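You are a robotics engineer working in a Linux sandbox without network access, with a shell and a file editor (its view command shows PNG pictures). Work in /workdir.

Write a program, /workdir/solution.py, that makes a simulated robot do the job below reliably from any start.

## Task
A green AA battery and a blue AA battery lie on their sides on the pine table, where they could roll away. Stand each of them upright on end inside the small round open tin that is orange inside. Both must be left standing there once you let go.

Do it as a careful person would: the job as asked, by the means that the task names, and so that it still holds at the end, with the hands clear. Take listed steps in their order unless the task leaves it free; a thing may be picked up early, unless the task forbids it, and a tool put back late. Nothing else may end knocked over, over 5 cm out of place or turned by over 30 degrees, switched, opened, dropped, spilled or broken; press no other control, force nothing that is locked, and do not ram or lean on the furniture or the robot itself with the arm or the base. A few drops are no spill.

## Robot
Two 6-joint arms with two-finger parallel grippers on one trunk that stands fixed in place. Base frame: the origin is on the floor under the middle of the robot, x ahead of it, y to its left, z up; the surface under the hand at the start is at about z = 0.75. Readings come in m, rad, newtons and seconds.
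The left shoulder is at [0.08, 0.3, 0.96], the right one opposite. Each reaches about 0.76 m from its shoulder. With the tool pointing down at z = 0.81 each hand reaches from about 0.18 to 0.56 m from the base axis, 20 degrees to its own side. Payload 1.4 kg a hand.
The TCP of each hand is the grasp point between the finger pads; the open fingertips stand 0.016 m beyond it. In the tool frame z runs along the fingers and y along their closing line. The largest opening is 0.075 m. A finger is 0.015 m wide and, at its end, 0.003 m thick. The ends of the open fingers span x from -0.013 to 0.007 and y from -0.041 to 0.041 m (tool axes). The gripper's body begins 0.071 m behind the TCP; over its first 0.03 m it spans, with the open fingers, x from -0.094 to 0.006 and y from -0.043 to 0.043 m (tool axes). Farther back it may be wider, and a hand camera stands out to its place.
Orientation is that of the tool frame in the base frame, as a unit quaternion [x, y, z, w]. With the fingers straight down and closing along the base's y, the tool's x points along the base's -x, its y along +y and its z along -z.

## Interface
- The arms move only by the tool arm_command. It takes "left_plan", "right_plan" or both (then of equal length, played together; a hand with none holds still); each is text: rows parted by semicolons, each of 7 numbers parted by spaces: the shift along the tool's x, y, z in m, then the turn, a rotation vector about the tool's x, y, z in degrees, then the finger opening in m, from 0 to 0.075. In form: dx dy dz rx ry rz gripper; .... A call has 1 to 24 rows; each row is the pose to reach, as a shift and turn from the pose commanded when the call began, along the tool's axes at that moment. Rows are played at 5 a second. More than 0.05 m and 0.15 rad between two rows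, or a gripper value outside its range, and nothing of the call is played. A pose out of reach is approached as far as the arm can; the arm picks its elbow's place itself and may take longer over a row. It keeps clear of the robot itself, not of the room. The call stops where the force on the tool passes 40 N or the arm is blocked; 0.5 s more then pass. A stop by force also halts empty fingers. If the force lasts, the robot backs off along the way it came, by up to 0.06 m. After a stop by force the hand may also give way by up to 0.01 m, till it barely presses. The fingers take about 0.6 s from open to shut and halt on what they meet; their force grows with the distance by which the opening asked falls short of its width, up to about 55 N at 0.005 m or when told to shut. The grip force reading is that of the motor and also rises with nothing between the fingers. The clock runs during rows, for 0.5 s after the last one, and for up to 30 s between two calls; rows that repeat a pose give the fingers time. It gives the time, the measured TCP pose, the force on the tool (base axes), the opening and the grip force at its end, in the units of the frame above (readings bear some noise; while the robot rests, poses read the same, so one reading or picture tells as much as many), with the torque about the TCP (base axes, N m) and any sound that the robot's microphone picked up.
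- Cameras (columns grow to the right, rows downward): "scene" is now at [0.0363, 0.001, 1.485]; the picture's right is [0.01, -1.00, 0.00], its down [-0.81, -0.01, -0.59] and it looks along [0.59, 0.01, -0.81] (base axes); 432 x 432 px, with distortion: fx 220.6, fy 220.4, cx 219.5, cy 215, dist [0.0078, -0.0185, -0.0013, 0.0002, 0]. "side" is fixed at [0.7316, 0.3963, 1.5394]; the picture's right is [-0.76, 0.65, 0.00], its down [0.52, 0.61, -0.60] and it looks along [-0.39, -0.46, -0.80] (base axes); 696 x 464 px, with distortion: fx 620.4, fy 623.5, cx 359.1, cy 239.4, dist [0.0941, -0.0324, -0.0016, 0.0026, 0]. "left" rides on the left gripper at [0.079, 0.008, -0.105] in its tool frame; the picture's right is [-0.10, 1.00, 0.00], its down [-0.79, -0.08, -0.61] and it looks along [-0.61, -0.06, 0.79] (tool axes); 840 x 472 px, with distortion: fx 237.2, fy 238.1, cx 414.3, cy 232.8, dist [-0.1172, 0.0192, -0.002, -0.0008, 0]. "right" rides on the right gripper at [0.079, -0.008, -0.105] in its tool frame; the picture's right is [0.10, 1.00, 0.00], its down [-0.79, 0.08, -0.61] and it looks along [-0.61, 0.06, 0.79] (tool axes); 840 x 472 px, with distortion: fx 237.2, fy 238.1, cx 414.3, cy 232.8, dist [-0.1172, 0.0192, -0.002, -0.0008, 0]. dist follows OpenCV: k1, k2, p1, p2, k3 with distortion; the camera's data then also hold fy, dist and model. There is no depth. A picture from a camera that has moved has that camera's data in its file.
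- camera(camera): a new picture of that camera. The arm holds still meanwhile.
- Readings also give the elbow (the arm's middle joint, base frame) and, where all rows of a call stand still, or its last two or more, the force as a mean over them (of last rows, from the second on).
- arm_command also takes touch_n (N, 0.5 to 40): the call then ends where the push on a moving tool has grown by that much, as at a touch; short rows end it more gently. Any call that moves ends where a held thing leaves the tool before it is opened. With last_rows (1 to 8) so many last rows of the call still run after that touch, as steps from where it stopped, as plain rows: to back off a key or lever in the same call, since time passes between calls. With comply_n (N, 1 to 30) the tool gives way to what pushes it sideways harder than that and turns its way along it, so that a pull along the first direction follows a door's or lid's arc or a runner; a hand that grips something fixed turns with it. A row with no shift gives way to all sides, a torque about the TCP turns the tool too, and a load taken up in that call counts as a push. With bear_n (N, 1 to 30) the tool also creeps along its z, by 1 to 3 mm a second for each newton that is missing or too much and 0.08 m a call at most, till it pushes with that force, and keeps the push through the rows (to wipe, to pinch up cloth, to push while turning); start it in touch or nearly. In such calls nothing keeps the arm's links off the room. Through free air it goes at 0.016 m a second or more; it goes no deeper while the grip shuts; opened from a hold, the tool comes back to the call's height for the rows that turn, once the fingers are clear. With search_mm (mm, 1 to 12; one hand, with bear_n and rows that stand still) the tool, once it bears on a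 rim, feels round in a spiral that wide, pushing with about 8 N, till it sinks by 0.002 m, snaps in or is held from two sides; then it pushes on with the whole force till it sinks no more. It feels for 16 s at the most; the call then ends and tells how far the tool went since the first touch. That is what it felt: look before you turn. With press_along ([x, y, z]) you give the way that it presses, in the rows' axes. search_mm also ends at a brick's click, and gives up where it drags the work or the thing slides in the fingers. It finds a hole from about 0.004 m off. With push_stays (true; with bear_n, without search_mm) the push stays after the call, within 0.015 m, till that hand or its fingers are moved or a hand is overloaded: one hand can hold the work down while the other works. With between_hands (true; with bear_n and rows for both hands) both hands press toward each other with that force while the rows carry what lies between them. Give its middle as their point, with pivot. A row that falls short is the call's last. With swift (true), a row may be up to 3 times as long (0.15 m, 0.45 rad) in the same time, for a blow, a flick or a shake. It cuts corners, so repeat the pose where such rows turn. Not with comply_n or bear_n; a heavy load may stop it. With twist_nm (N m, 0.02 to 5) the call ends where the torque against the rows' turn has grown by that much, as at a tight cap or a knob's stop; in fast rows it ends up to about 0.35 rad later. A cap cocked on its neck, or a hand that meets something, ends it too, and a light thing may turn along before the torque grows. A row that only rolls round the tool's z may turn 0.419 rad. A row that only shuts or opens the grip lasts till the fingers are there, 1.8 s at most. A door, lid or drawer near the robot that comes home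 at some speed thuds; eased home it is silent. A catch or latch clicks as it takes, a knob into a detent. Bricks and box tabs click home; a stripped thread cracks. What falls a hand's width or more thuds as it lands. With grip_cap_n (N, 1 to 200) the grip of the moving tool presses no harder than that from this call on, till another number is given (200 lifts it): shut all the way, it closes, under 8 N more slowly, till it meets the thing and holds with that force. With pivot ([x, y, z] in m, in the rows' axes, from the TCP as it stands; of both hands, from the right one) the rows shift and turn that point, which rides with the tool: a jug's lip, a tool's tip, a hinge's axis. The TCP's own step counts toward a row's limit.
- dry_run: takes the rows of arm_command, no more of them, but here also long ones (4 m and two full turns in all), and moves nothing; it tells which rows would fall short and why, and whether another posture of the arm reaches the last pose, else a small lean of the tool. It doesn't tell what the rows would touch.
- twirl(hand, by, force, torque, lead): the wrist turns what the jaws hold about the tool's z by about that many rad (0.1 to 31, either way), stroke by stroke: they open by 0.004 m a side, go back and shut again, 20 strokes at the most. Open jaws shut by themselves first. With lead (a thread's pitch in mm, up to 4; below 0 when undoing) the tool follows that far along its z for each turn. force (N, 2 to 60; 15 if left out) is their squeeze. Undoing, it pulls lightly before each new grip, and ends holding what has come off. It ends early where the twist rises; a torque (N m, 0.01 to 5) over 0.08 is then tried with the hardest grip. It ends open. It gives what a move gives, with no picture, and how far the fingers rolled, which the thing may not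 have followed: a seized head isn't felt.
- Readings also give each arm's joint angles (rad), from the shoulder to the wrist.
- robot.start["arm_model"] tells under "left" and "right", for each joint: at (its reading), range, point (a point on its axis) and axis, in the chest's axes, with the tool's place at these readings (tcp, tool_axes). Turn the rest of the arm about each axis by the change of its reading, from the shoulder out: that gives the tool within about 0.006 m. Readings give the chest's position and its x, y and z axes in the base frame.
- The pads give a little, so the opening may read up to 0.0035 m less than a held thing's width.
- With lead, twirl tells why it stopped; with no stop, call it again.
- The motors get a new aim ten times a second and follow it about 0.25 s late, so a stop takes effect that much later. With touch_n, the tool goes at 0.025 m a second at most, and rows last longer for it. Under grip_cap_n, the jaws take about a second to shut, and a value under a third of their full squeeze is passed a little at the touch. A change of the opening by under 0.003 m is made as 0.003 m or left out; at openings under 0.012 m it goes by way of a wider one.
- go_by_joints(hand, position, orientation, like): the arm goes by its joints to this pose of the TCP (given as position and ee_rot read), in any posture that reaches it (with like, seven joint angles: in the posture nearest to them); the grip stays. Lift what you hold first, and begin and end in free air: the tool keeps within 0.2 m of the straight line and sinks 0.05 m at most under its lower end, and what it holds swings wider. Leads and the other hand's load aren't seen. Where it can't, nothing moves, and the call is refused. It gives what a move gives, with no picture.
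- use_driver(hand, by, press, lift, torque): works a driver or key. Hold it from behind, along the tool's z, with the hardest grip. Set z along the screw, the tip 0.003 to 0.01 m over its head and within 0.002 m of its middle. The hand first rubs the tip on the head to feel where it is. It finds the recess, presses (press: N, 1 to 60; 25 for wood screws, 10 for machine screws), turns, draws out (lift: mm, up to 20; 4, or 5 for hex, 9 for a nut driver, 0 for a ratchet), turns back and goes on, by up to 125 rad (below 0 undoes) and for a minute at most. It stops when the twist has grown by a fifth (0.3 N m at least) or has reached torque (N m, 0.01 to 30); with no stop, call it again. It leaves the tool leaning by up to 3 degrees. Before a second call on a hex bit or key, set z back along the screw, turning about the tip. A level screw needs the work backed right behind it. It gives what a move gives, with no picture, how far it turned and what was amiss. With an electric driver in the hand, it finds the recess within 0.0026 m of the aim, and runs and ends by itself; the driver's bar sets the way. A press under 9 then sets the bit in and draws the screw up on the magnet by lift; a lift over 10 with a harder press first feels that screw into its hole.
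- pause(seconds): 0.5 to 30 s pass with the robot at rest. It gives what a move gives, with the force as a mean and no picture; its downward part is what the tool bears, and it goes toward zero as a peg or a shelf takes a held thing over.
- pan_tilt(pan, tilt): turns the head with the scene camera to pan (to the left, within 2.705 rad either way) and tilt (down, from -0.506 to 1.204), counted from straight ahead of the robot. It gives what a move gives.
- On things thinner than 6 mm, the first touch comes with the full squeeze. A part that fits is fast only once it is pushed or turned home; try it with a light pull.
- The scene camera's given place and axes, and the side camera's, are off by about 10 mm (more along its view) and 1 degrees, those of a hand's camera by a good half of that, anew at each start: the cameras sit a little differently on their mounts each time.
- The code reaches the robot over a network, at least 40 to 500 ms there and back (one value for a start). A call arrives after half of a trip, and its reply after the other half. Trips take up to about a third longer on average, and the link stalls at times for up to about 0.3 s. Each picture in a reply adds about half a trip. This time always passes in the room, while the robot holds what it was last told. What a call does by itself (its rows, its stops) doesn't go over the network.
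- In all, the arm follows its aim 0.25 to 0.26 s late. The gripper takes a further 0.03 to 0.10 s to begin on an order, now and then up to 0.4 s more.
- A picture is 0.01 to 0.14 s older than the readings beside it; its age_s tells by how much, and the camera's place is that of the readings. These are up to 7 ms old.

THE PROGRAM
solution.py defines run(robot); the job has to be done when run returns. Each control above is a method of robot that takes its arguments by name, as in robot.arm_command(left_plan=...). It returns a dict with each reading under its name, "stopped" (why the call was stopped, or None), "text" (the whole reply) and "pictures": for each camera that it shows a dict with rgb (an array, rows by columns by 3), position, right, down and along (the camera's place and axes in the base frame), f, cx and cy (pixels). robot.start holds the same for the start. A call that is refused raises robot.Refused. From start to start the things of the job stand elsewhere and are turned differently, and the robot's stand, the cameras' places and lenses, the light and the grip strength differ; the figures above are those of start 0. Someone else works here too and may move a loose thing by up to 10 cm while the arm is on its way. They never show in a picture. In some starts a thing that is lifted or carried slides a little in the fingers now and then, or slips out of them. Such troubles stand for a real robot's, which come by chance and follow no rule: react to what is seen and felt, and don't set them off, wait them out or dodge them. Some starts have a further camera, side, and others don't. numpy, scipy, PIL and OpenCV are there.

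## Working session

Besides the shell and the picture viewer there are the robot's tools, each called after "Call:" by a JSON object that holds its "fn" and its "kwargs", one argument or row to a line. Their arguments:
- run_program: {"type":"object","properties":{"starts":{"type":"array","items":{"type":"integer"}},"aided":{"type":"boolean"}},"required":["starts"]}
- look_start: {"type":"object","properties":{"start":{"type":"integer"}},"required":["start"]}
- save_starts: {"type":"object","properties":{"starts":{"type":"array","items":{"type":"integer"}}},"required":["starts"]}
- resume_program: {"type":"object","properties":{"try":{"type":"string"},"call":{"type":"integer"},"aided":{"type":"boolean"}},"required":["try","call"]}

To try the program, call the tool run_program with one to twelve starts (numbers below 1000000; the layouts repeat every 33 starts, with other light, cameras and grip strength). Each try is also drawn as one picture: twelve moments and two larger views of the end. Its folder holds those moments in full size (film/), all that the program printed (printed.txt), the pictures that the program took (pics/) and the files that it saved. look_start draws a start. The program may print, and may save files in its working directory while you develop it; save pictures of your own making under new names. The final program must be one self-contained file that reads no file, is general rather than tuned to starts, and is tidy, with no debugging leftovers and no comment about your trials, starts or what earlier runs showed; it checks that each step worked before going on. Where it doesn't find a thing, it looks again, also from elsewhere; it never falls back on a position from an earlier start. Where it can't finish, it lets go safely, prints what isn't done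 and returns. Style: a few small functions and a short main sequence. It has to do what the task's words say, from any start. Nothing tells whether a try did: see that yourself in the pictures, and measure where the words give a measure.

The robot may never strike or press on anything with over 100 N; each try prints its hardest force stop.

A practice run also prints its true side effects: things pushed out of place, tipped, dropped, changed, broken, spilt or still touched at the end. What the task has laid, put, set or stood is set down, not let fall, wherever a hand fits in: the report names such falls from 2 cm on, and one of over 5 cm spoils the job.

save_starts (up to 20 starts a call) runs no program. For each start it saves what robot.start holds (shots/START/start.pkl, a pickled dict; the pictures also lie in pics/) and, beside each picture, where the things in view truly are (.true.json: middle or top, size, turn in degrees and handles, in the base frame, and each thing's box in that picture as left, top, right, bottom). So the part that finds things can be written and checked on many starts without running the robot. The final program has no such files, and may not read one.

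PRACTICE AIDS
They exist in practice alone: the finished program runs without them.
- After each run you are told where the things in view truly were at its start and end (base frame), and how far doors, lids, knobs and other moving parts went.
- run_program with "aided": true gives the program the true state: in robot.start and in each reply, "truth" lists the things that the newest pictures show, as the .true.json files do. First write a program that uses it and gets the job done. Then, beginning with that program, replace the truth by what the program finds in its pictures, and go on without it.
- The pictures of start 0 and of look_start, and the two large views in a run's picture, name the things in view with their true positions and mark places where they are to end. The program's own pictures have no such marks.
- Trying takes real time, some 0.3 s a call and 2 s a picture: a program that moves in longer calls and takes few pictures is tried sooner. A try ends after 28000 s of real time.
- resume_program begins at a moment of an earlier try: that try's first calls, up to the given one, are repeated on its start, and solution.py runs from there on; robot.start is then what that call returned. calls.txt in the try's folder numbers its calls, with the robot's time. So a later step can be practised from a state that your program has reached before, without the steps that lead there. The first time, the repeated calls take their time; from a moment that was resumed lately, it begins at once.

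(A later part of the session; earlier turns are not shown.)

View /workdir/v/m0.png

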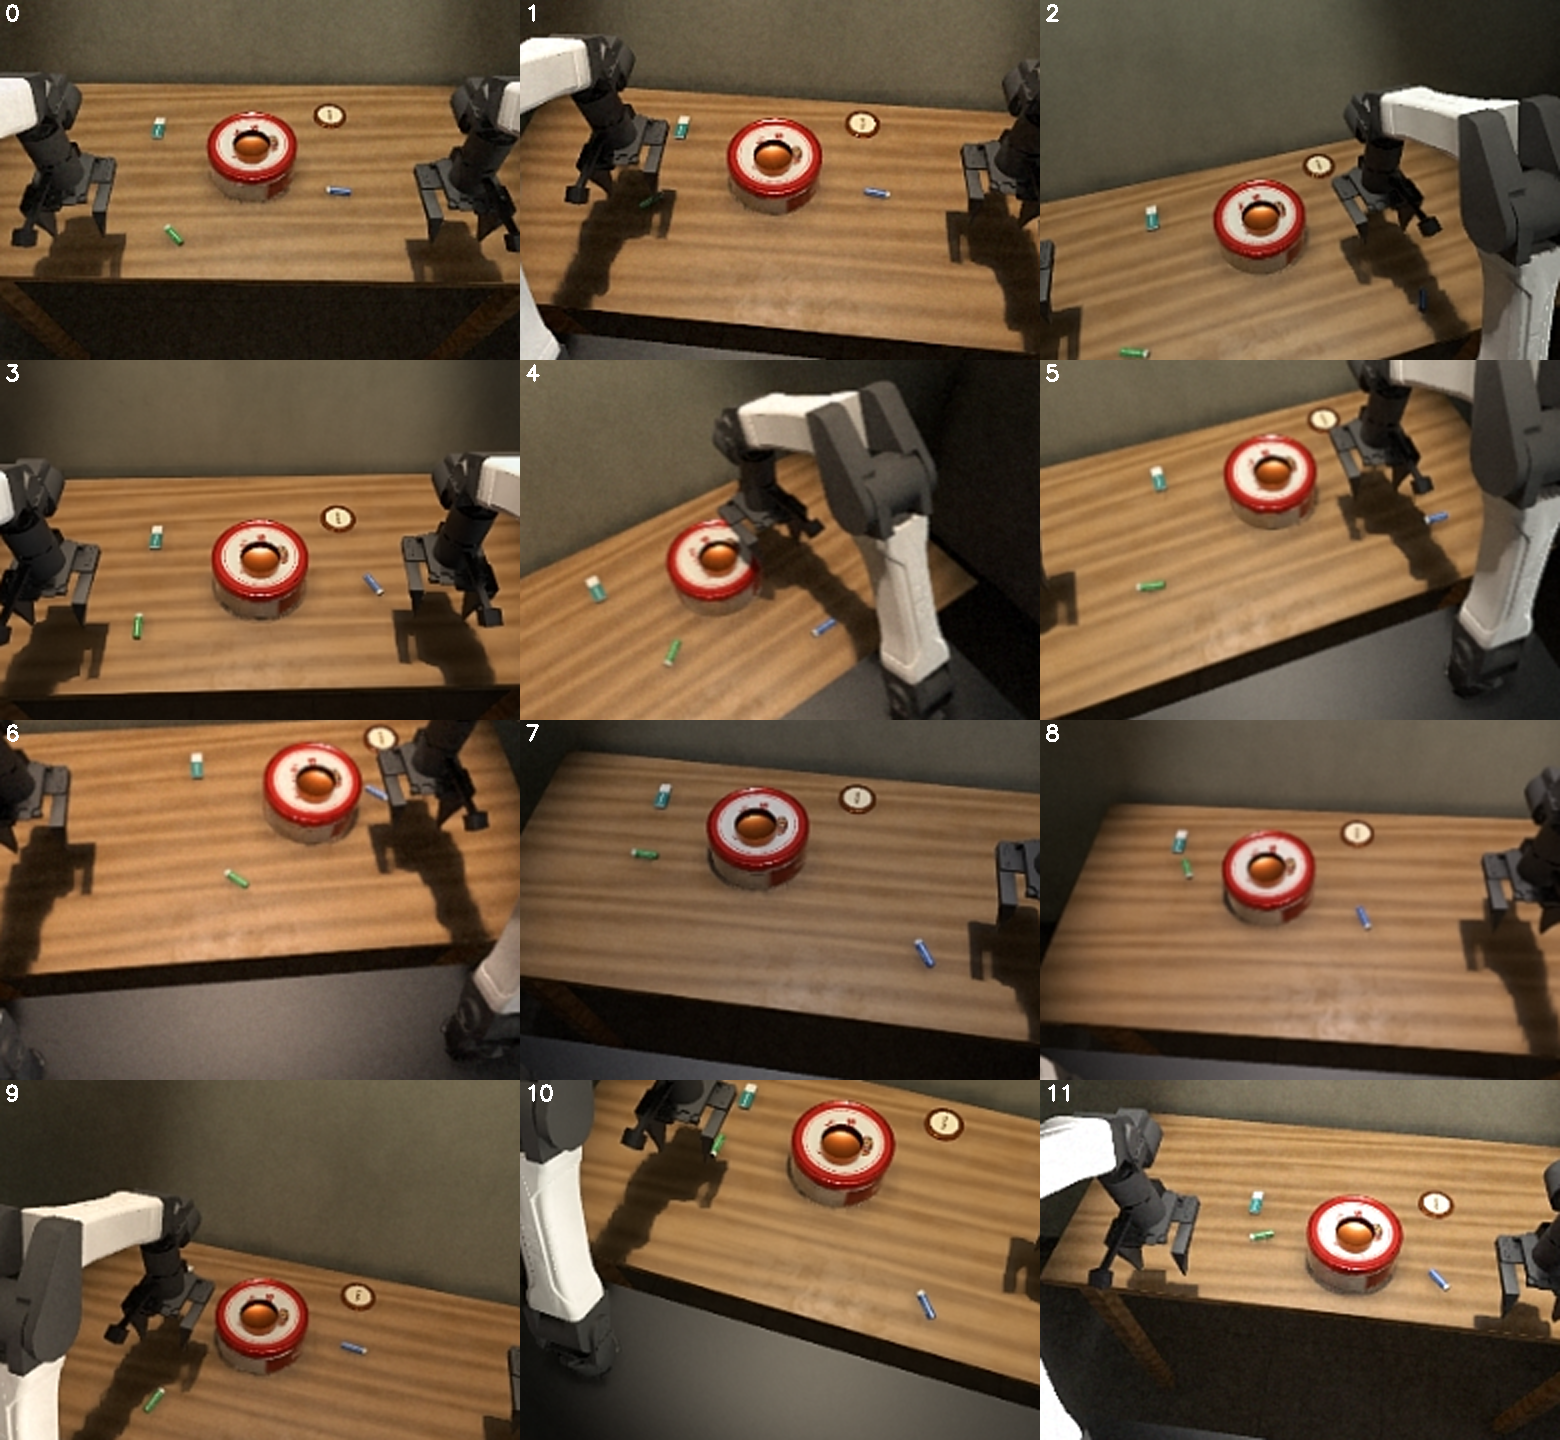

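View /workdir/v/m1.png

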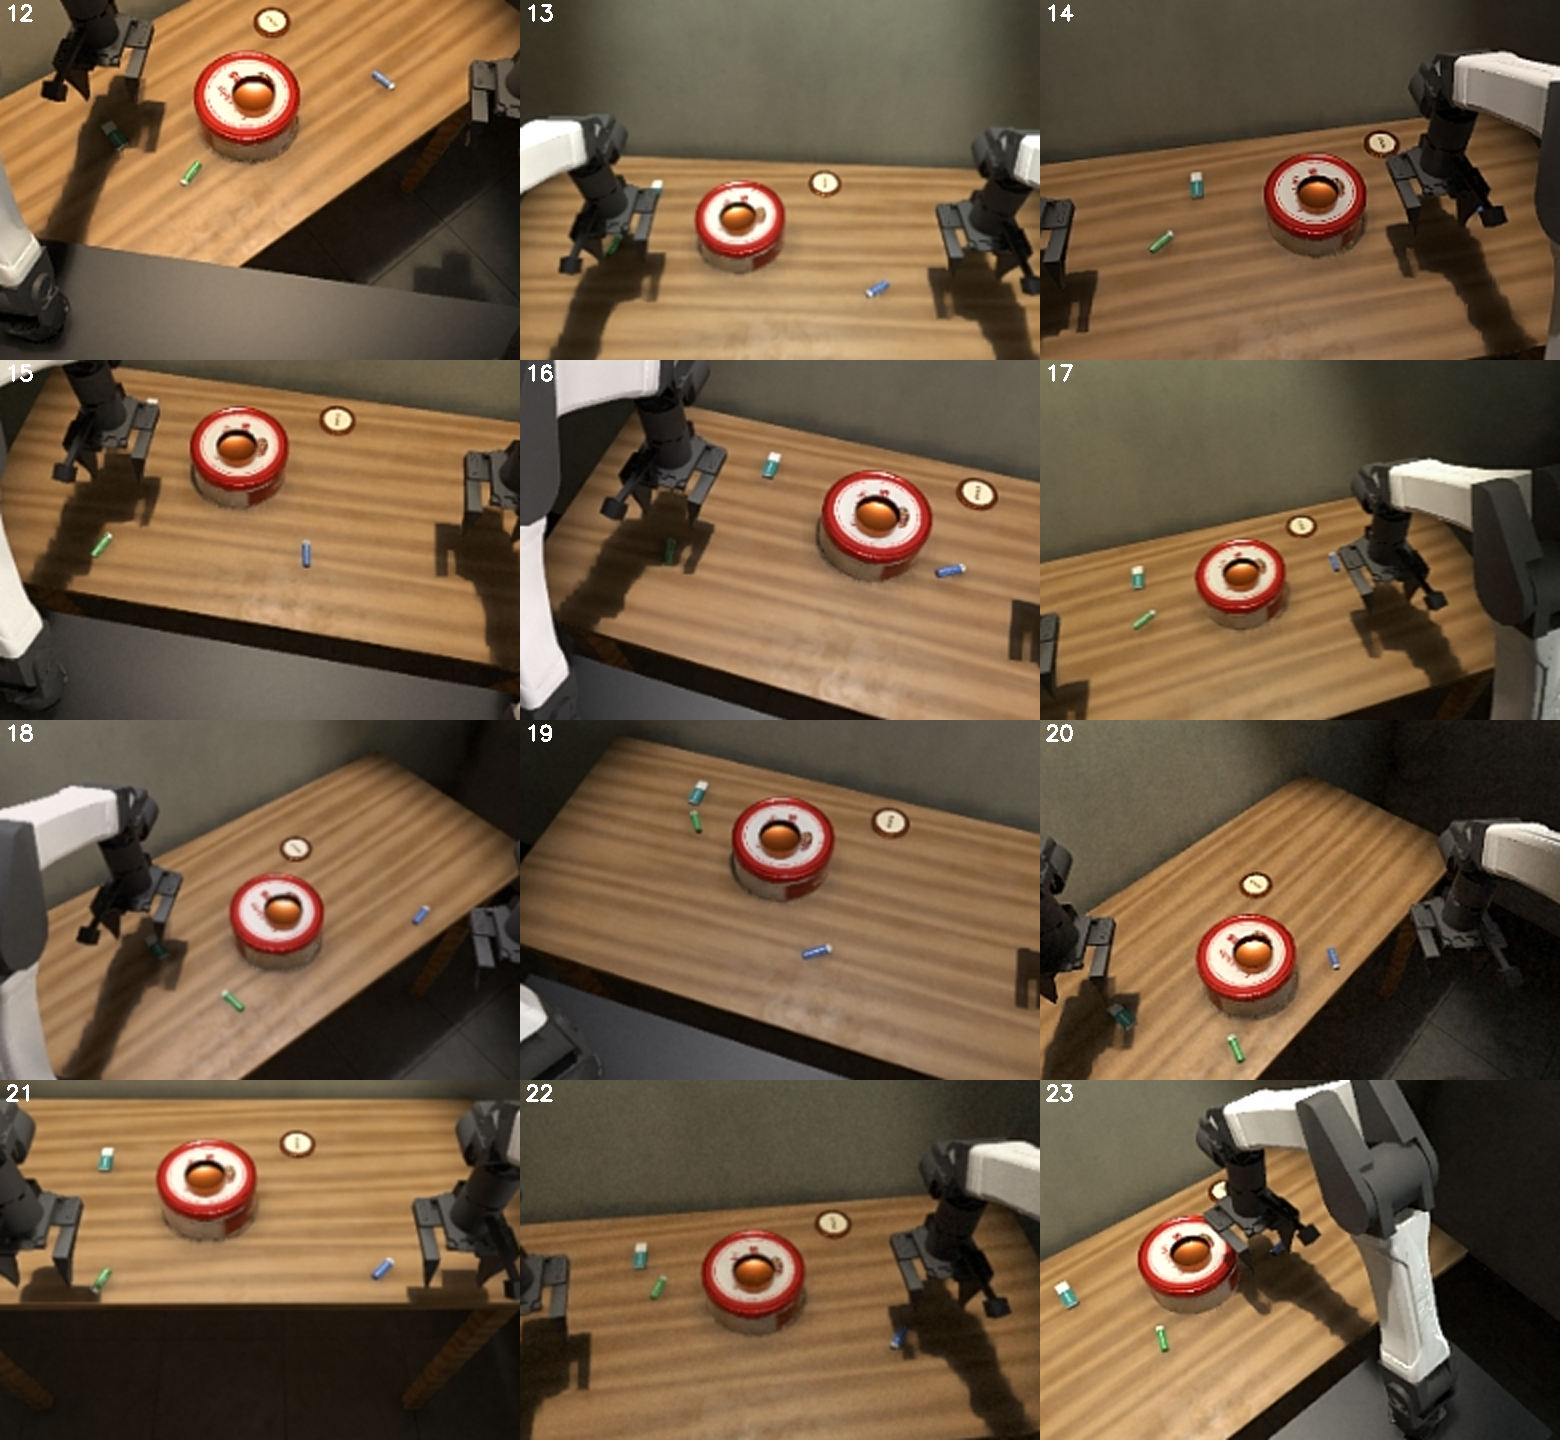

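View /workdir/v/m2.png

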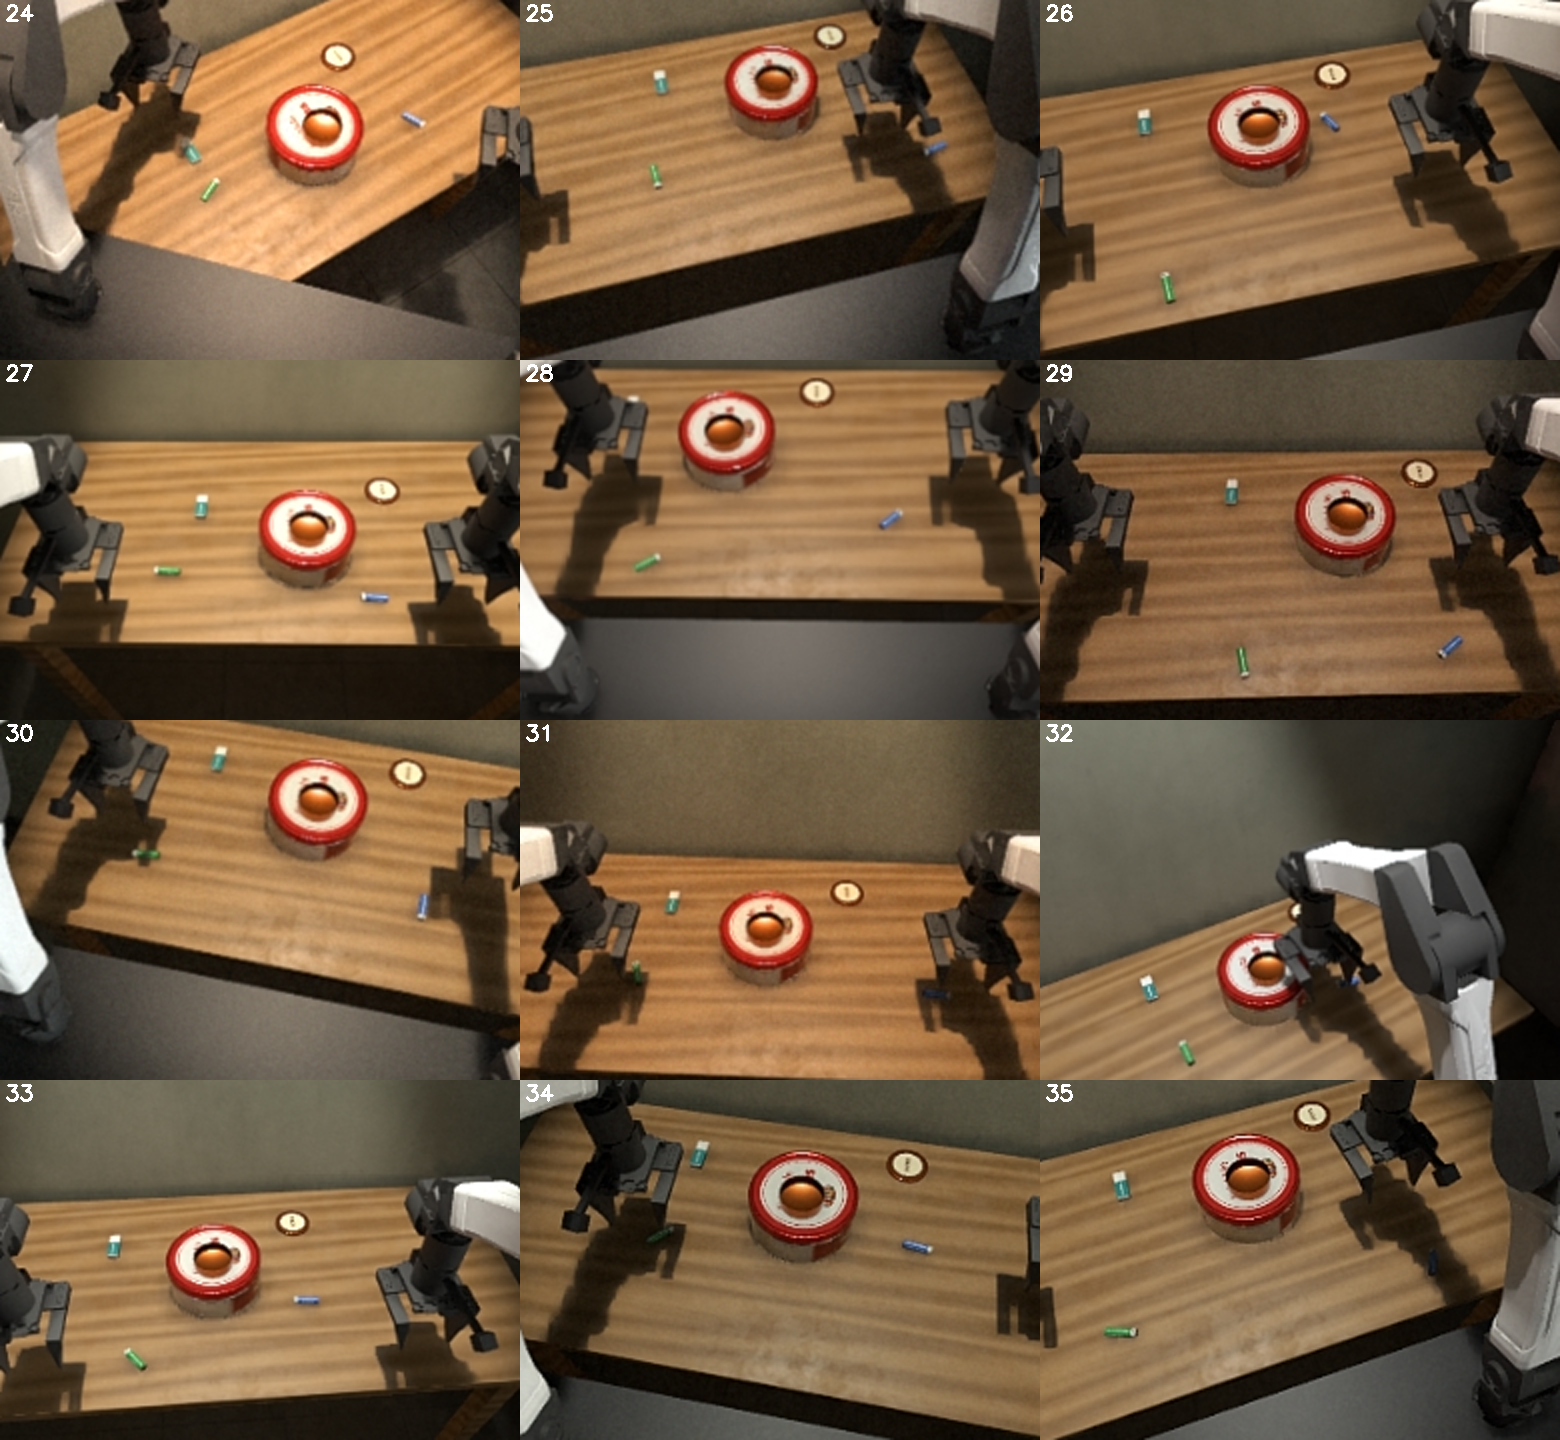

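```bash
cd /workdir; python3 - <<'E'
import cv2,numpy as np,pickle
st=pickle.load(open('shots/0/start.pkl','rb'))
a=cv2.resize(st['pictures']['side']['rgb'][250:464,130:450,::-1],None,fx=4,fy=4,interpolation=cv2.INTER_CUBIC)
cv2.imwrite('v/a.png',a)
ims=[]
for s,c in [(4,'right'),(16,'left'),(32,'right'),(1,'left')]:
    st=pickle.load(open(f'shots/{s}/start.pkl','rb'))
    ims.append(st['pictures'][c]['rgb'][:,:,::-1])
cv2.imwrite('v/b.png',np.vstack([np.hstack(ims[:2]),np.hstack(ims[2:])]))
E
```

```text
(no output)
```

View /workdir/v/a.png

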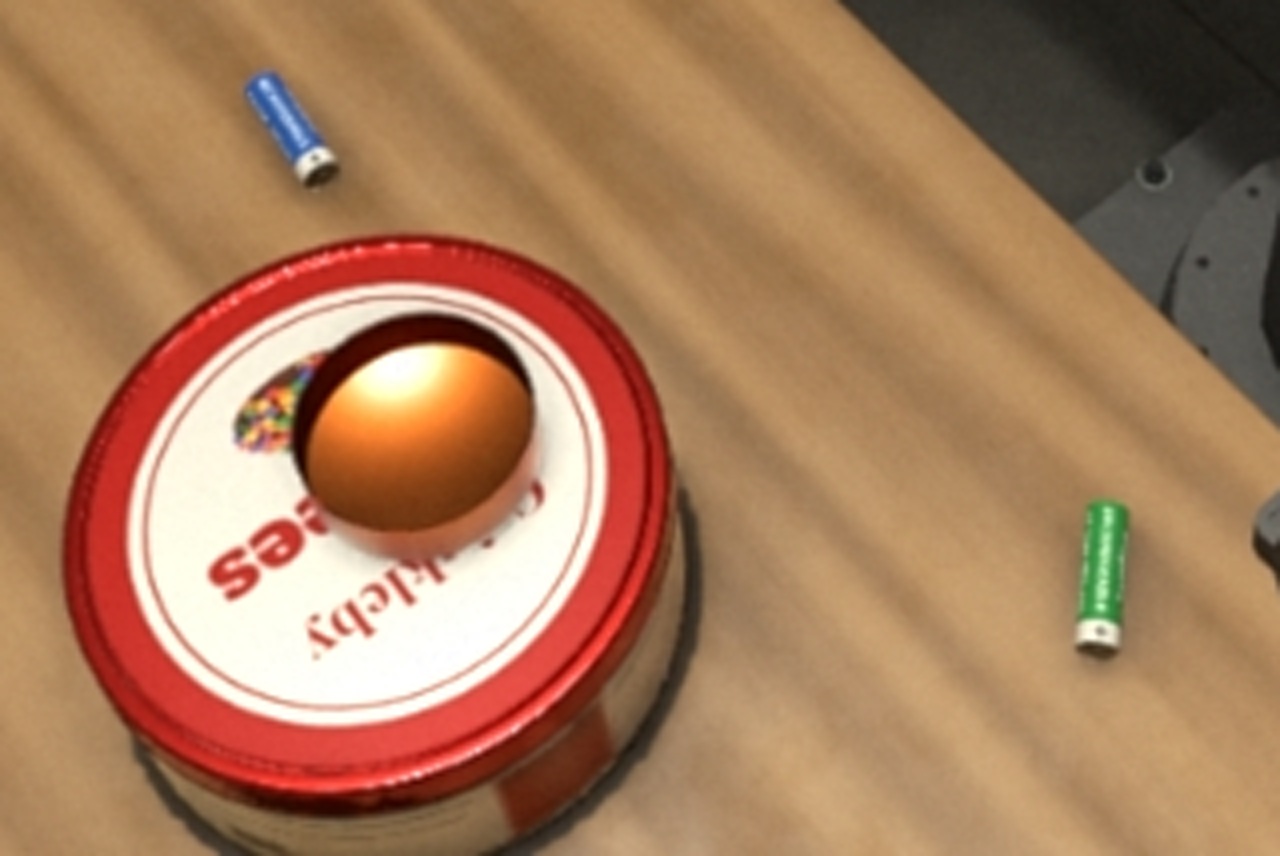

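View /workdir/v/b.png

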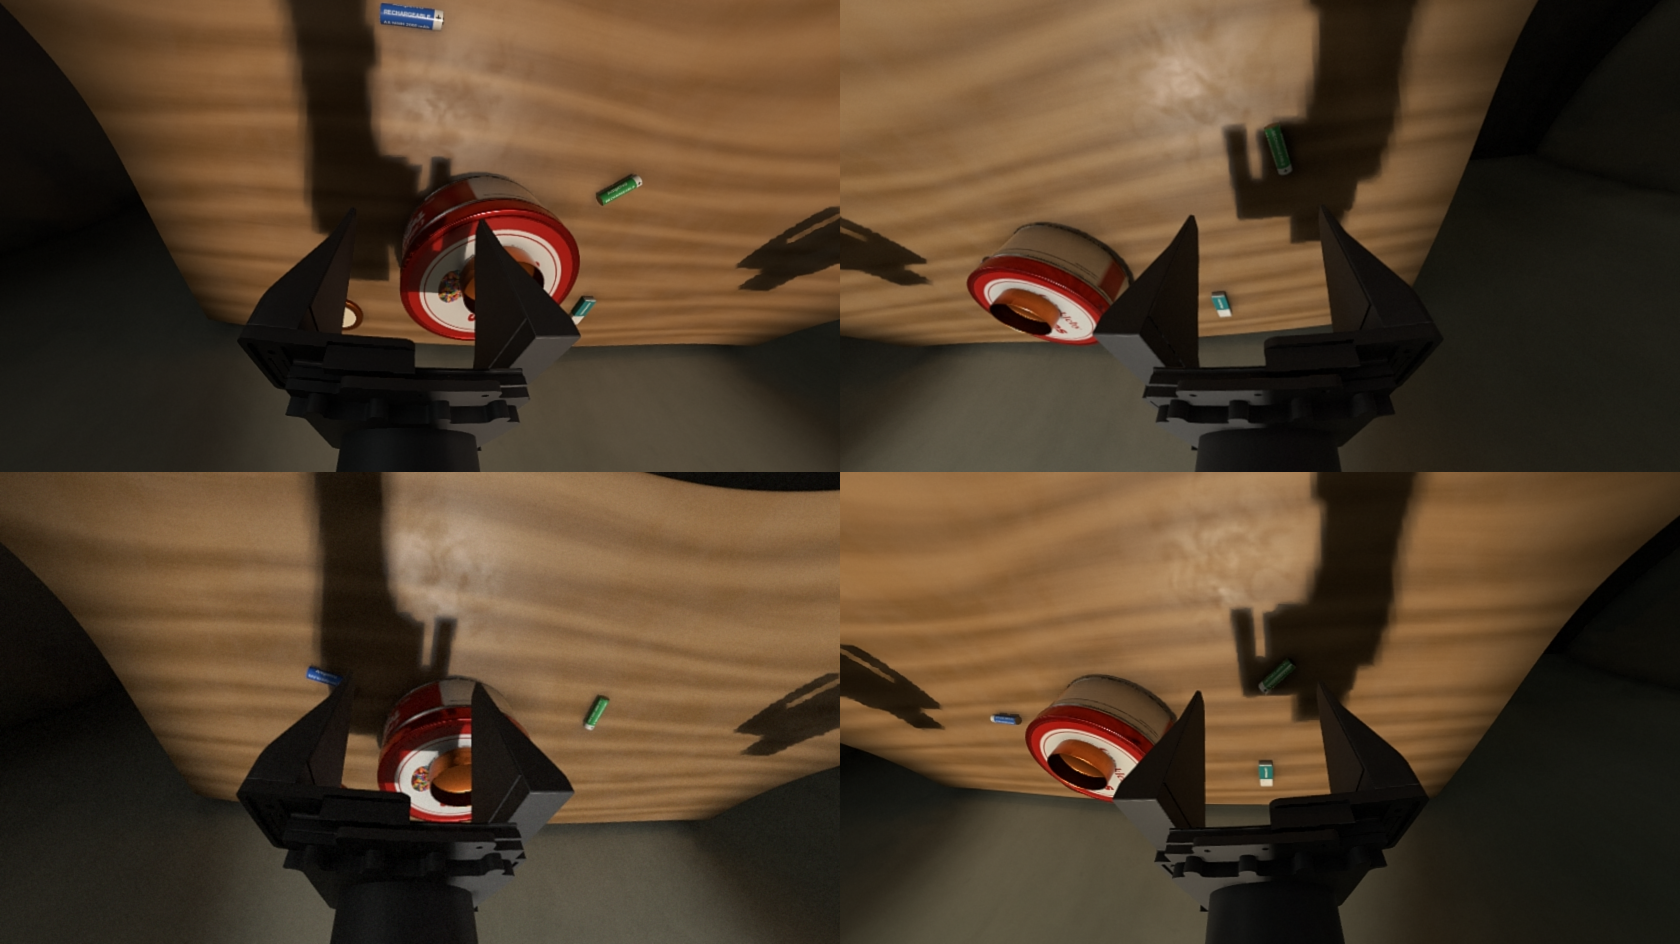

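```bash
cd /workdir; cat > kin.py <<'E'
import numpy as np, pickle, json
from scipy.spatial.transform import Rotation as Rot
UP=np.array([0,0,1.])
def rot(v): return Rot.from_rotvec(v).as_matrix()
def axrot(a,t):
    K=np.array([[0,-a[2],a[1]],[a[2],0,-a[0]],[-a[1],a[0],0]])
    return np.eye(3)+np.sin(t)*K+(1-np.cos(t))*K@K
class Kin:
    def __init__(s,start,hand):
        m=start['arm_model'][hand]; J=[0,1,3,4,5,6]
        s.at=np.array(m['at'])[J]; s.rng=np.array(m['range'])[J]
        c=np.array(start['chest position'])
        s.pt=np.array(m['point'])[J]+c; s.ax=np.array(m['axis'])[J]; s.ax/=np.linalg.norm(s.ax,axis=1)[:,None]
        s.tcp=np.array(m['tcp'])+c; s.R=np.array(m['tool_axes']).T
    def fk(s,q):
        R=np.eye(3); t=np.zeros(3); P=[];A=[]
        for p,a,d in zip(s.pt,s.ax,q-s.at):
            P.append(R@p+t); A.append(R@a)
            Q=axrot(a,d); t=t+R@(p-Q@p); R=R@Q
        return R@s.tcp+t, R@s.R, np.array(P), np.array(A)
    def ik(s,p,R,q=None,n=60):
        q=s.at.copy() if q is None else q.copy()
        for i in range(n):
            p0,R0,P,A=s.fk(q)
            e=np.r_[p-p0,0.2*Rot.from_matrix(R@R0.T).as_rotvec()]
            if np.linalg.norm(e)<3e-4: return q,True
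            J=np.vstack([np.cross(A,p0-P).T,0.2*A.T])
            d=J.T@np.linalg.solve(J@J.T+2e-4*np.eye(6),e)
            q=np.clip(q+d*min(1,0.5/np.abs(d).max()),s.rng[:,0]+.03,s.rng[:,1]-.03)
        return q,False
def truth(s):
    T={}
    for c in ['scene','left','right','side']:
        for t in json.load(open(f'shots/{s}/pics/000_{c}.true.json'))['things']: T[(t['name'],tuple(t['centre']))]=t
    return list(T.values())
def pick_R(b,th,rho):
    # b: minus->plus ; th lean toward plus end (body side), rho roll about b
    z=-np.cos(th)*UP-np.sin(th)*b; x=-np.cos(th)*b+np.sin(th)*UP
    R=np.column_stack([x,np.cross(z,x),z]); return axrot(b,rho)@R
def place_R(az,phi):
    f=np.array([np.cos(az),np.sin(az),0]); z=np.sin(phi)*f-np.cos(phi)*UP; x=-np.cos(phi)*f-np.sin(phi)*UP
    return np.column_stack([x,np.cross(z,x),z])
if __name__=='__main__':
    st=pickle.load(open('shots/0/start.pkl','rb'))
    K={h:Kin(st,h) for h in('left','right')}
    for s in range(33):
        T=truth(s); tin=[np.array(t['centre']) for t in T if t['name']=='round pick tin'][0]
        out=f'{s:2d} tin {tin[:2]} '
        for h in K:
            sh=K[h].pt[0]; az=np.arctan2(*(tin-sh)[1::-1]); r=np.hypot(*(tin-sh)[:2])
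            ok=[ph for ph in(50,55,60,65,70,75) if all(K[h].ik(np.r_[tin[:2],z],place_R(az,np.radians(ph)))[1] for z in(.865,.93))]
            out+=f'{h[0]} r={r:.2f} phi>={ok[0] if ok else None} '
        print(out)
        for t in T:
            if 'battery' in t['name']:
                c=np.array(t['centre']); b=np.array([np.cos(np.radians(t['yaw'])),np.sin(np.radians(t['yaw'])),0])
                o=f'      bat {c[:2]} {t["yaw"]} '
                for h in K:
                    r=np.hypot(*(c-K[h].pt[0])[:2])
                    if r>.68: continue
                    d=[rho for rho in(0,10,-10,20,-20,30,-30) if K[h].ik(c+[0,0,.005],pick_R(b,np.radians(25),np.radians(rho)))[1]]
                    a=[(abs(rho),abs(th),sg,th) for rho in(0,10,-10,20,-20,30,-30) for th in (0,-15,15,-30,30) for sg in(1,-1) if K[h].ik(c+[0,0,.005],pick_R(sg*b,np.radians(th),np.radians(rho)),n=30)[1]]
                    o+=f'| {h[0]} r={r:.2f} direct {d[:1]} any {min(a) if a else None} '
                print(o)
E
time python3 kin.py
```

```text
 0 tin [0.624 0.03 ] l r=0.63 phi>=50 r r=0.65 phi>=50 
      bat [0.468 0.178] 43.0 | l r=0.43 direct [0] any (0, 0, -1, 0) | r r=0.63 direct [] any None 
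      bat [ 0.578 -0.149] 85.0 | r r=0.54 direct [-30] any (0, 0, -1, 0) 
 1 tin [0.52  0.073] l r=0.51 phi>=50 r r=0.59 phi>=50 
      bat [0.456 0.312] -45.0 | l r=0.40 direct [0] any (0, 0, 1, 0) 
      bat [ 0.515 -0.135] -97.0 | l r=0.63 direct [] any (20, 30, 1, -30) | r r=0.48 direct [0] any (0, 0, -1, 0) 
 2 tin [ 0.52  -0.099] l r=0.61 phi>=50 r r=0.50 phi>=50 
      bat [0.359 0.169] -112.0 | l r=0.33 direct [0] any (0, 0, -1, 0) | r r=0.56 direct [] any (0, 30, -1, -30) 
      bat [ 0.309 -0.358] -29.0 | r r=0.26 direct [0] any (0, 0, 1, 0) 
 3 tin [ 0.541 -0.02 ] l r=0.58 phi>=50 r r=0.56 phi>=50 
      bat [0.455 0.209] 3.0 | l r=0.41 direct [] any (0, 0, 1, 0) | r r=0.64 direct [] any (20, 30, 1, -30) 
      bat [ 0.537 -0.246] -153.0 | r r=0.48 direct [] any (0, 0, -1, 0) 
 4 tin [ 0.47  -0.213] l r=0.66 phi>=50 r r=0.42 phi>=50 
      bat [ 0.389 -0.06 ] 131.0 | l r=0.49 direct [] any (0, 0, -1, 0) | r r=0.41 direct [0] any (0, 0, -1, 0) 
      bat [ 0.274 -0.319] 91.0 | l r=0.65 direct [] any None | r r=0.21 direct [0] any (0, 0, -1, 0) 
 5 tin [ 0.52 -0.15] l r=0.64 phi>=50 r r=0.48 phi>=50 
      bat [0.406 0.129] 79.0 | l r=0.39 direct [0] any (0, 0, -1, 0) | r r=0.55 direct [] any (0, 15, 1, -15) 
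      bat [ 0.366 -0.446] 88.0 | r r=0.34 direct [0] any (0, 0, -1, 0) 
 6 tin [ 0.52  -0.155] l r=0.65 phi>=50 r r=0.48 phi>=50 
      bat [ 0.381 -0.001] 49.0 | l r=0.44 direct [0] any (0, 0, -1, 0) | r r=0.44 direct [] any (0, 0, 1, 0) 
      bat [ 0.555 -0.299] -129.0 | r r=0.50 direct [-30] any (0, 0, -1, 0) 
 7 tin [0.57  0.122] l r=0.54 phi>=50 r r=0.66 phi>=50 
      bat [0.547 0.336] 88.0 | l r=0.49 direct [0] any (0, 0, -1, 0) 
      bat [ 0.407 -0.186] 27.0 | l r=0.60 direct [-30] any (20, 0, -1, 0) | r r=0.37 direct [0] any (0, 0, 1, 0) 
 8 tin [0.52  0.126] l r=0.49 phi>=50 r r=0.63 phi>=50 
      bat [0.574 0.313] -156.0 | l r=0.51 direct [] any (0, 15, -1, -15) 
      bat [ 0.473 -0.067] -158.0 | l r=0.55 direct [0] any (0, 0, 1, 0) | r r=0.47 direct [] any (0, 0, -1, 0) 
 9 tin [0.52  0.163] l r=0.48 phi>=50 r r=0.65 phi>=50 
      bat [0.343 0.314] -13.0 | l r=0.28 direct [0] any (0, 0, 1, 0) | r r=0.68 direct [] any None 
      bat [ 0.557 -0.026] -95.0 | l r=0.59 direct [] any (0, 30, -1, 30) | r r=0.57 direct [0] any (0, 30, -1, -30) 
10 tin [0.52  0.061] l r=0.52 phi>=50 r r=0.58 phi>=50 
      bat [0.513 0.299] 175.0 | l r=0.45 direct [] any (0, 0, -1, 0) 
      bat [ 0.308 -0.149] 36.0 | l r=0.51 direct [0] any (0, 0, -1, 0) | r r=0.29 direct [0] any (0, 0, 1, 0) 
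11 tin [ 0.552 -0.02 ] l r=0.59 phi>=50 r r=0.57 phi>=50 
      bat [0.591 0.172] 113.0 | l r=0.55 direct [-30] any (0, 15, -1, -15) 
      bat [ 0.525 -0.197] -142.0 | r r=0.48 direct [] any (0, 0, -1, 0) 
12 tin [0.462 0.08 ] l r=0.46 phi>=50 r r=0.55 phi>=50 
      bat [0.342 0.175] 157.0 | l r=0.31 direct [] any (0, 0, -1, 0) | r r=0.55 direct [-10] any (10, 0, -1, 0) 
      bat [ 0.596 -0.156] -128.0 | r r=0.56 direct [] any (0, 30, -1, -30) 
13 tin [0.52  0.117] l r=0.50 phi>=50 r r=0.62 phi>=50 
      bat [0.498 0.388] -11.0 | l r=0.45 direct [] any (0, 0, 1, 0) 
      bat [ 0.425 -0.162] 125.0 | l r=0.59 direct [] any (0, 30, -1, -30) | r r=0.39 direct [0] any (0, 0, -1, 0) 
14 tin [ 0.52  -0.135] l r=0.63 phi>=50 r r=0.49 phi>=50 
      bat [0.526 0.153] -49.0 | l r=0.49 direct [] any (0, 0, 1, 0) | r r=0.65 direct [] any (30, 0, -1, 0) 
      bat [ 0.488 -0.454] 6.0 | r r=0.45 direct [] any (0, 0, 1, 0) 
15 tin [0.52  0.123] l r=0.49 phi>=50 r r=0.62 phi>=50 
      bat [0.323 0.338] -18.0 | l r=0.27 direct [0] any (0, 0, 1, 0) 
      bat [ 0.373 -0.032] 9.0 | l r=0.46 direct [-10] any (0, 0, 1, 0) | r r=0.41 direct [10] any (0, 0, 1, 0) 
16 tin [ 0.52  -0.007] l r=0.55 phi>=50 r r=0.55 phi>=50 
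      bat [0.401 0.325] 13.0 | l r=0.34 direct [0] any (0, 0, 1, 0) 
      bat [ 0.508 -0.154] -59.0 | l r=0.64 direct [] any (30, 30, 1, -30) | r r=0.47 direct [0] any (0, 0, -1, 0) 
17 tin [ 0.57  -0.066] l r=0.63 phi>=50 r r=0.56 phi>=50 
      bat [0.582 0.146] -58.0 | l r=0.54 direct [] any (0, 15, 1, -15) 
      bat [ 0.612 -0.283] -6.0 | r r=0.55 direct [] any (0, 15, 1, -15) 
18 tin [0.518 0.065] l r=0.51 phi>=50 r r=0.59 phi>=50 
      bat [0.361 0.136] 57.0 | l r=0.34 direct [0] any (0, 0, -1, 0) | r r=0.53 direct [] any (0, 15, 1, -15) 
      bat [ 0.614 -0.218] -31.0 | r r=0.56 direct [] any (0, 30, 1, -30) 
19 tin [0.52  0.176] l r=0.48 phi>=50 r r=0.66 phi>=50 
      bat [0.574 0.369] 35.0 | l r=0.52 direct [] any (0, 15, 1, -15) 
      bat [0.371 0.061] -54.0 | l r=0.39 direct [20] any (0, 0, 1, 0) | r r=0.48 direct [0] any (0, 0, -1, 0) 
20 tin [0.484 0.031] l r=0.50 phi>=50 r r=0.54 phi>=50 
      bat [0.344 0.068] 23.0 | l r=0.37 direct [0] any (0, 0, -1, 0) | r r=0.46 direct [] any (0, 0, 1, 0) 
      bat [ 0.518 -0.126] -170.0 | l r=0.63 direct [] any (20, 30, -1, -30) | r r=0.49 direct [] any (0, 0, -1, 0) 
21 tin [0.636 0.08 ] l r=0.62 phi>=50 r r=0.69 phi>=60 
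      bat [0.47  0.262] 156.0 | l r=0.41 direct [] any (0, 0, -1, 0) 
      bat [ 0.495 -0.237] -44.0 | r r=0.44 direct [10] any (0, 0, 1, 0) 
22 tin [ 0.52  -0.021] l r=0.56 phi>=50 r r=0.54 phi>=50 
      bat [0.568 0.16 ] -22.0 | l r=0.53 direct [] any (0, 15, 1, -15) 
      bat [ 0.413 -0.267] 139.0 | l r=0.67 direct [] any None | r r=0.35 direct [30] any (0, 0, -1, 0) 
23 tin [ 0.52  -0.212] l r=0.69 phi>=60 r r=0.47 phi>=50 
      bat [ 0.45 -0.09] -17.0 | l r=0.55 direct [] any (0, 15, 1, -15) | r r=0.44 direct [10] any (0, 0, 1, 0) 
      bat [ 0.488 -0.39 ] -68.0 | r r=0.44 direct [0] any (0, 0, 1, 0) 
24 tin [0.458 0.006] l r=0.49 phi>=50 r r=0.50 phi>=50 
      bat [0.32  0.187] -16.0 | l r=0.28 direct [0] any (0, 0, 1, 0) | r r=0.55 direct [20] any (10, 0, -1, 0) 
      bat [ 0.582 -0.177] -112.0 | r r=0.54 direct [-10] any (0, 15, -1, -15) 
25 tin [ 0.57  -0.155] l r=0.68 phi>=55 r r=0.53 phi>=50 
      bat [0.467 0.103] -174.0 | l r=0.45 direct [] any (0, 0, -1, 0) | r r=0.57 direct [] any (0, 30, -1, -30) 
      bat [ 0.399 -0.441] 101.0 | r r=0.37 direct [0] any (0, 0, -1, 0) 
26 tin [ 0.57  -0.045] l r=0.62 phi>=50 r r=0.57 phi>=50 
      bat [0.339 0.149] 8.0 | l r=0.32 direct [0] any (0, 0, 1, 0) | r r=0.53 direct [] any (0, 15, 1, -15) 
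      bat [ 0.621 -0.188] 25.0 | r r=0.57 direct [] any (0, 30, 1, -30) 
27 tin [ 0.568 -0.07 ] l r=0.63 phi>=50 r r=0.56 phi>=50 
      bat [0.528 0.202] 87.0 | l r=0.48 direct [0] any (0, 0, -1, 0) 
      bat [ 0.47  -0.194] 86.0 | l r=0.64 direct [] any (20, 30, -1, -30) | r r=0.42 direct [0] any (0, 0, -1, 0) 
28 tin [0.52  0.124] l r=0.49 phi>=50 r r=0.63 phi>=50 
      bat [0.293 0.261] -58.0 | l r=0.24 direct [0] any (0, 0, 1, 0) | r r=0.61 direct [30] any (10, 30, -1, -30) 
      bat [ 0.386 -0.19 ] -51.0 | l r=0.59 direct [] any (0, 30, 1, -30) | r r=0.34 direct [0] any (0, 0, -1, 0) 
29 tin [ 0.52 -0.1 ] l r=0.61 phi>=50 r r=0.50 phi>=50 
      bat [0.284 0.082] -168.0 | l r=0.31 direct [0] any (0, 0, -1, 0) | r r=0.44 direct [] any (0, 0, -1, 0) 
      bat [ 0.304 -0.264] 127.0 | l r=0.61 direct [] any (0, 30, -1, -30) | r r=0.25 direct [0] any (0, 0, -1, 0) 
30 tin [ 0.52  -0.017] l r=0.56 phi>=50 r r=0.54 phi>=50 
      bat [0.395 0.284] 97.0 | l r=0.34 direct [0] any (0, 0, -1, 0) | r r=0.67 direct [] any None 
      bat [ 0.392 -0.243] 176.0 | l r=0.64 direct [30] any (20, 30, -1, -30) | r r=0.34 direct [] any (0, 0, -1, 0) 
31 tin [0.528 0.03 ] l r=0.54 phi>=50 r r=0.57 phi>=50 
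      bat [0.471 0.284] 21.0 | l r=0.41 direct [-30] any (0, 0, 1, 0) 
      bat [ 0.447 -0.306] -95.0 | r r=0.39 direct [0] any (0, 0, -1, 0) 
32 tin [ 0.52  -0.232] l r=0.70 phi>=60 r r=0.47 phi>=50 
      bat [ 0.472 -0.038] 4.0 | l r=0.53 direct [] any (0, 15, 1, -15) | r r=0.49 direct [] any (0, 0, 1, 0) 
      bat [ 0.465 -0.391] 77.0 | r r=0.42 direct [0] any (0, 0, -1, 0) 
real	0m30.684s
user	0m30.722s
sys	0m0.075s
```

```bash
cd /workdir; cat > base.py <<'E'
import numpy as np, pickle, cv2
from scipy.spatial.transform import Rotation as Rot
UP=np.array([0,0,1.])
def axrot(a,t):
    K=np.array([[0,-a[2],a[1]],[a[2],0,-a[0]],[-a[1],a[0],0]])
    return np.eye(3)+np.sin(t)*K+(1-np.cos(t))*K@K
def pick_R(b,th,rho):
    z=-np.cos(th)*UP-np.sin(th)*b; x=-np.cos(th)*b+np.sin(th)*UP
    R=np.column_stack([x,np.cross(z,x),z]); return axrot(b,rho)@R
def place_R(az,phi):
    f=np.array([np.cos(az),np.sin(az),0]); z=np.sin(phi)*f-np.cos(phi)*UP; x=-np.cos(phi)*f-np.sin(phi)*UP
    return np.column_stack([x,np.cross(z,x),z])
LOG=[]
class Arm:
    def __init__(s,robot,hand): s.robot=robot; s.h=hand; s.r=robot.start; s.grip=.075
    def pose(s): return np.array(s.r[s.h+'_position']), Rot.from_quat(s.r[s.h+'_ee_rot']).as_matrix()
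    def note(s,tag,r,p=None,R=None):
        s.r=r; LOG.append((tag,r)); p0,R0=s.pose()
        e='' if p is None else f'err {np.round((p0-p)*1e3,1)} {np.round(np.degrees(Rot.from_matrix(R0@R.T).as_rotvec()),1)}'
        print(tag,'t',r['t'],p0,e,'F',r[s.h+'_wrist_force'],'w',r[s.h+'_width'],r[s.h+'_grip_force'],r['stopped'],list(r.get('pictures',{})))
        for t in r.get('truth',[]) if 'truth' in r and tag.startswith('*') else []:
            if 'batt' in t['name']: print('      ',t)
    def move(s,tag,p,R,grip=None,step=.03,hold=0,**kw):
        if grip is not None: s.grip=grip
        p0,R0=s.pose(); d=R0.T@(p-p0); w=Rot.from_matrix(R0.T@R).as_rotvec()
        n=int(max(1,np.ceil(np.linalg.norm(d)/step),np.ceil(np.linalg.norm(w)/.12)))
        rows=[np.r_[d*k/n,np.degrees(w)*k/n,s.grip] for k in list(range(1,n+1))+[n]*hold]
        r=s.robot.arm_command(**{s.h+'_plan':';'.join(' '.join(f'{v:.5f}' for v in x) for x in rows)},**kw)
        s.note(tag,r,p,R); return r
    def joints(s,tag,p,R):
        r=s.robot.go_by_joints(hand=s.h,position=list(map(float,p)),orientation=list(map(float,Rot.from_matrix(R).as_quat())))
        s.note(tag,r,p,R); return r
    def cam(s,tag,c):
        r=s.robot.camera(camera=c); LOG.append((tag,r)); return r
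E
cat base.py > solution.py; cat >> solution.py <<'E'
def run(robot):
  try:
    print(robot.start['truth'])
    L=Arm(robot,'left'); Rr=Arm(robot,'right')
    c=np.array([.468,.178,.757]); y=np.radians(43); b=np.array([np.cos(y),np.sin(y),0]); tin=np.array([.624,.03,.829])
    R=pick_R(b,np.radians(25),0); g=c+.008*b+[0,0,.005]
    r=L.joints('hover',g+[0,0,.12],R); print(r['text'])
    r=L.move('*hover2',g+[0,0,.12],R); print(r['text'])
    L.move('hover3',g+[0,0,.12],R)
    L.move('low',g+[0,0,.04],R,grip=.04)
    L.move('low2',g+[0,0,.04],R)
    Ro=place_R(np.radians(60),np.radians(45))
    Rr.joints('obs',np.array([.42,.02,.85]),Ro); Rr.cam('obs','right')
    r=L.move('down',g-[0,0,.01],R,touch_n=4,step=.005); print(r['text'])
    r=L.move('up',L.pose()[0]+[0,0,.002],R)
    r=L.move('*close',*L.pose(),grip=0); print(r['text'])
    L.move('*lift',g+[0,0,.05],R); Rr.cam('obs','right')
    L.move('*lift',g+[0,0,.2],R)
    Rr.joints('obs',np.array([.50,-.13,.93]),place_R(np.radians(50),np.radians(45)))
    P=place_R(np.radians(-26),np.radians(65))
    L.joints('over',tin+[0,0,.15],P)
    L.move('*over2',tin+[0,0,.15],P); Rr.cam('obs','right')
    L.move('*over3',tin+[0,0,.10],P); Rr.cam('obs','right')
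    L.move('*over4',tin+[0,0,.07],P); Rr.cam('obs','right')
    r=L.move('*down',tin+[0,0,.02],P,touch_n=3,step=.005); print(r['text']); Rr.cam('obs','right')
    L.move('*open',*L.pose(),grip=.024); Rr.cam('obs','right')
    L.move('*back',L.pose()[0]-.05*P[:,2],P); Rr.cam('obs','right')
  finally:
    pickle.dump(LOG,open('log.pkl','wb'))
E
```

```text
(no output)
```

Call:
{"fn": "run_program", "kwargs": {
  "starts": [0],
  "aided": true
}}

```text
start 0: the program crashed; ended at 0 s after 1 calls; force stops 0; side effects: none; picture: runs/003_start0/film.png
truly, at the start (base frame, m): rechargeable aa battery middle [0.468, 0.178, 0.757], turned 43.0 degrees; round pick tin middle [0.624, 0.03, 0.84], turned 0.0 degrees; rechargeable aa battery middle [0.578, -0.149, 0.757], turned 85.0 degrees; lid middle [0.644, 0.03, 0.82], turned 0.0 degrees; eraser middle [0.754, 0.25, 0.756], turned 0.0 degrees; tin of toffees middle [0.644, 0.03, 0.788], turned 0.0 degrees
truly, at the end (base frame, m): rechargeable aa battery middle [0.468, 0.178, 0.757], turned 43.0 degrees; round pick tin middle [0.624, 0.03, 0.84], turned 0.0 degrees; rechargeable aa battery middle [0.578, -0.149, 0.757], turned 85.0 degrees; lid middle [0.644, 0.03, 0.82], turned 0.0 degrees; eraser middle [0.754, 0.25, 0.756], turned 0.0 degrees; tin of toffees middle [0.644, 0.03, 0.788], turned 0.0 degrees
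[{'name': 'rechargeable aa battery', 'centre': [0.468, 0.178, 0.757], 'size': [0.05, 0.014, 0.014], 'yaw': 43.0, 'tilt': 0, 'foot_top_z': [0.75, 0.764]}, {'name': 'round pick tin', 'centre': [0.624, 0.03, 0.84], 'size': [0.074, 0.074, 0.022], 'yaw': 0.0, 'tilt': 0, 'foot_top_z': [0.829, 0.851]}, {'name': 'rechargeable aa battery', 'centre': [0.578, -0.149, 0.757], 'size': [0.05, 0.014, 0.014], 'yaw': 85.0, 'tilt': 0, 'foot_top_z': [0.75, 0.764]}, {'name': 'lid', 'centre': [0.644, 0.03, 0.82], 'size': [0.19, 0.19, 0.018], 'yaw': 0.0, 'tilt': 0, 'foot_top_z': [0.811, 0.829]}, {'name': 'eraser', 'centre': [0.754, 0.25, 0.756], 'size': [0.062, 0.022, 0.012], 'yaw': 0.0, 'tilt': 0, 'foot_top_z': [0.75, 0.762]}, {'name': 'tin of toffees', 'centre': [0.644, 0.03, 0.788], 'size': [0.182, 0.182, 0.076], 'yaw': 0.0, 'tilt': 0, 'foot_top_z': [0.75, 0.826]}]
Traceback (most recent call last):
  File "solution.py", line 41, in run
    r=L.joints('hover',g+[0,0,.12],R); print(r['text'])
  File "solution.py", line 31, in joints
    r=s.robot.go_by_joints(hand=s.h,position=list(map(float,p)),orientation=list(map(float,Rot.from_matrix(R).as_quat())))
Refused: it found no way there; nothing moved
```

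```bash
cd /workdir; python3 - <<'E'
s=open('solution.py').read()
s=s.replace("""    r=L.joints('hover',g+[0,0,.12],R); print(r['text'])
    r=L.move('*hover2',g+[0,0,.12],R); print(r['text'])
    L.move('hover3',g+[0,0,.12],R)
""","""    R0=pick_R(b,0,0)
    r=L.joints('hover',g+[0,0,.12],R0); print(r['text'])
    r=L.move('*hover2',g+[0,0,.12],R0); print(r['text'])
    L.move('hover3',g+[0,0,.12],R0)
""").replace("L.move('*lift',g+[0,0,.2],R)","L.move('*lift',g+[0,0,.2],pick_R(b,-.2,0))").replace("    print(robot.start['truth'])\n","")
open('solution.py','w').write(s)
E
```

```text
(no output)
```

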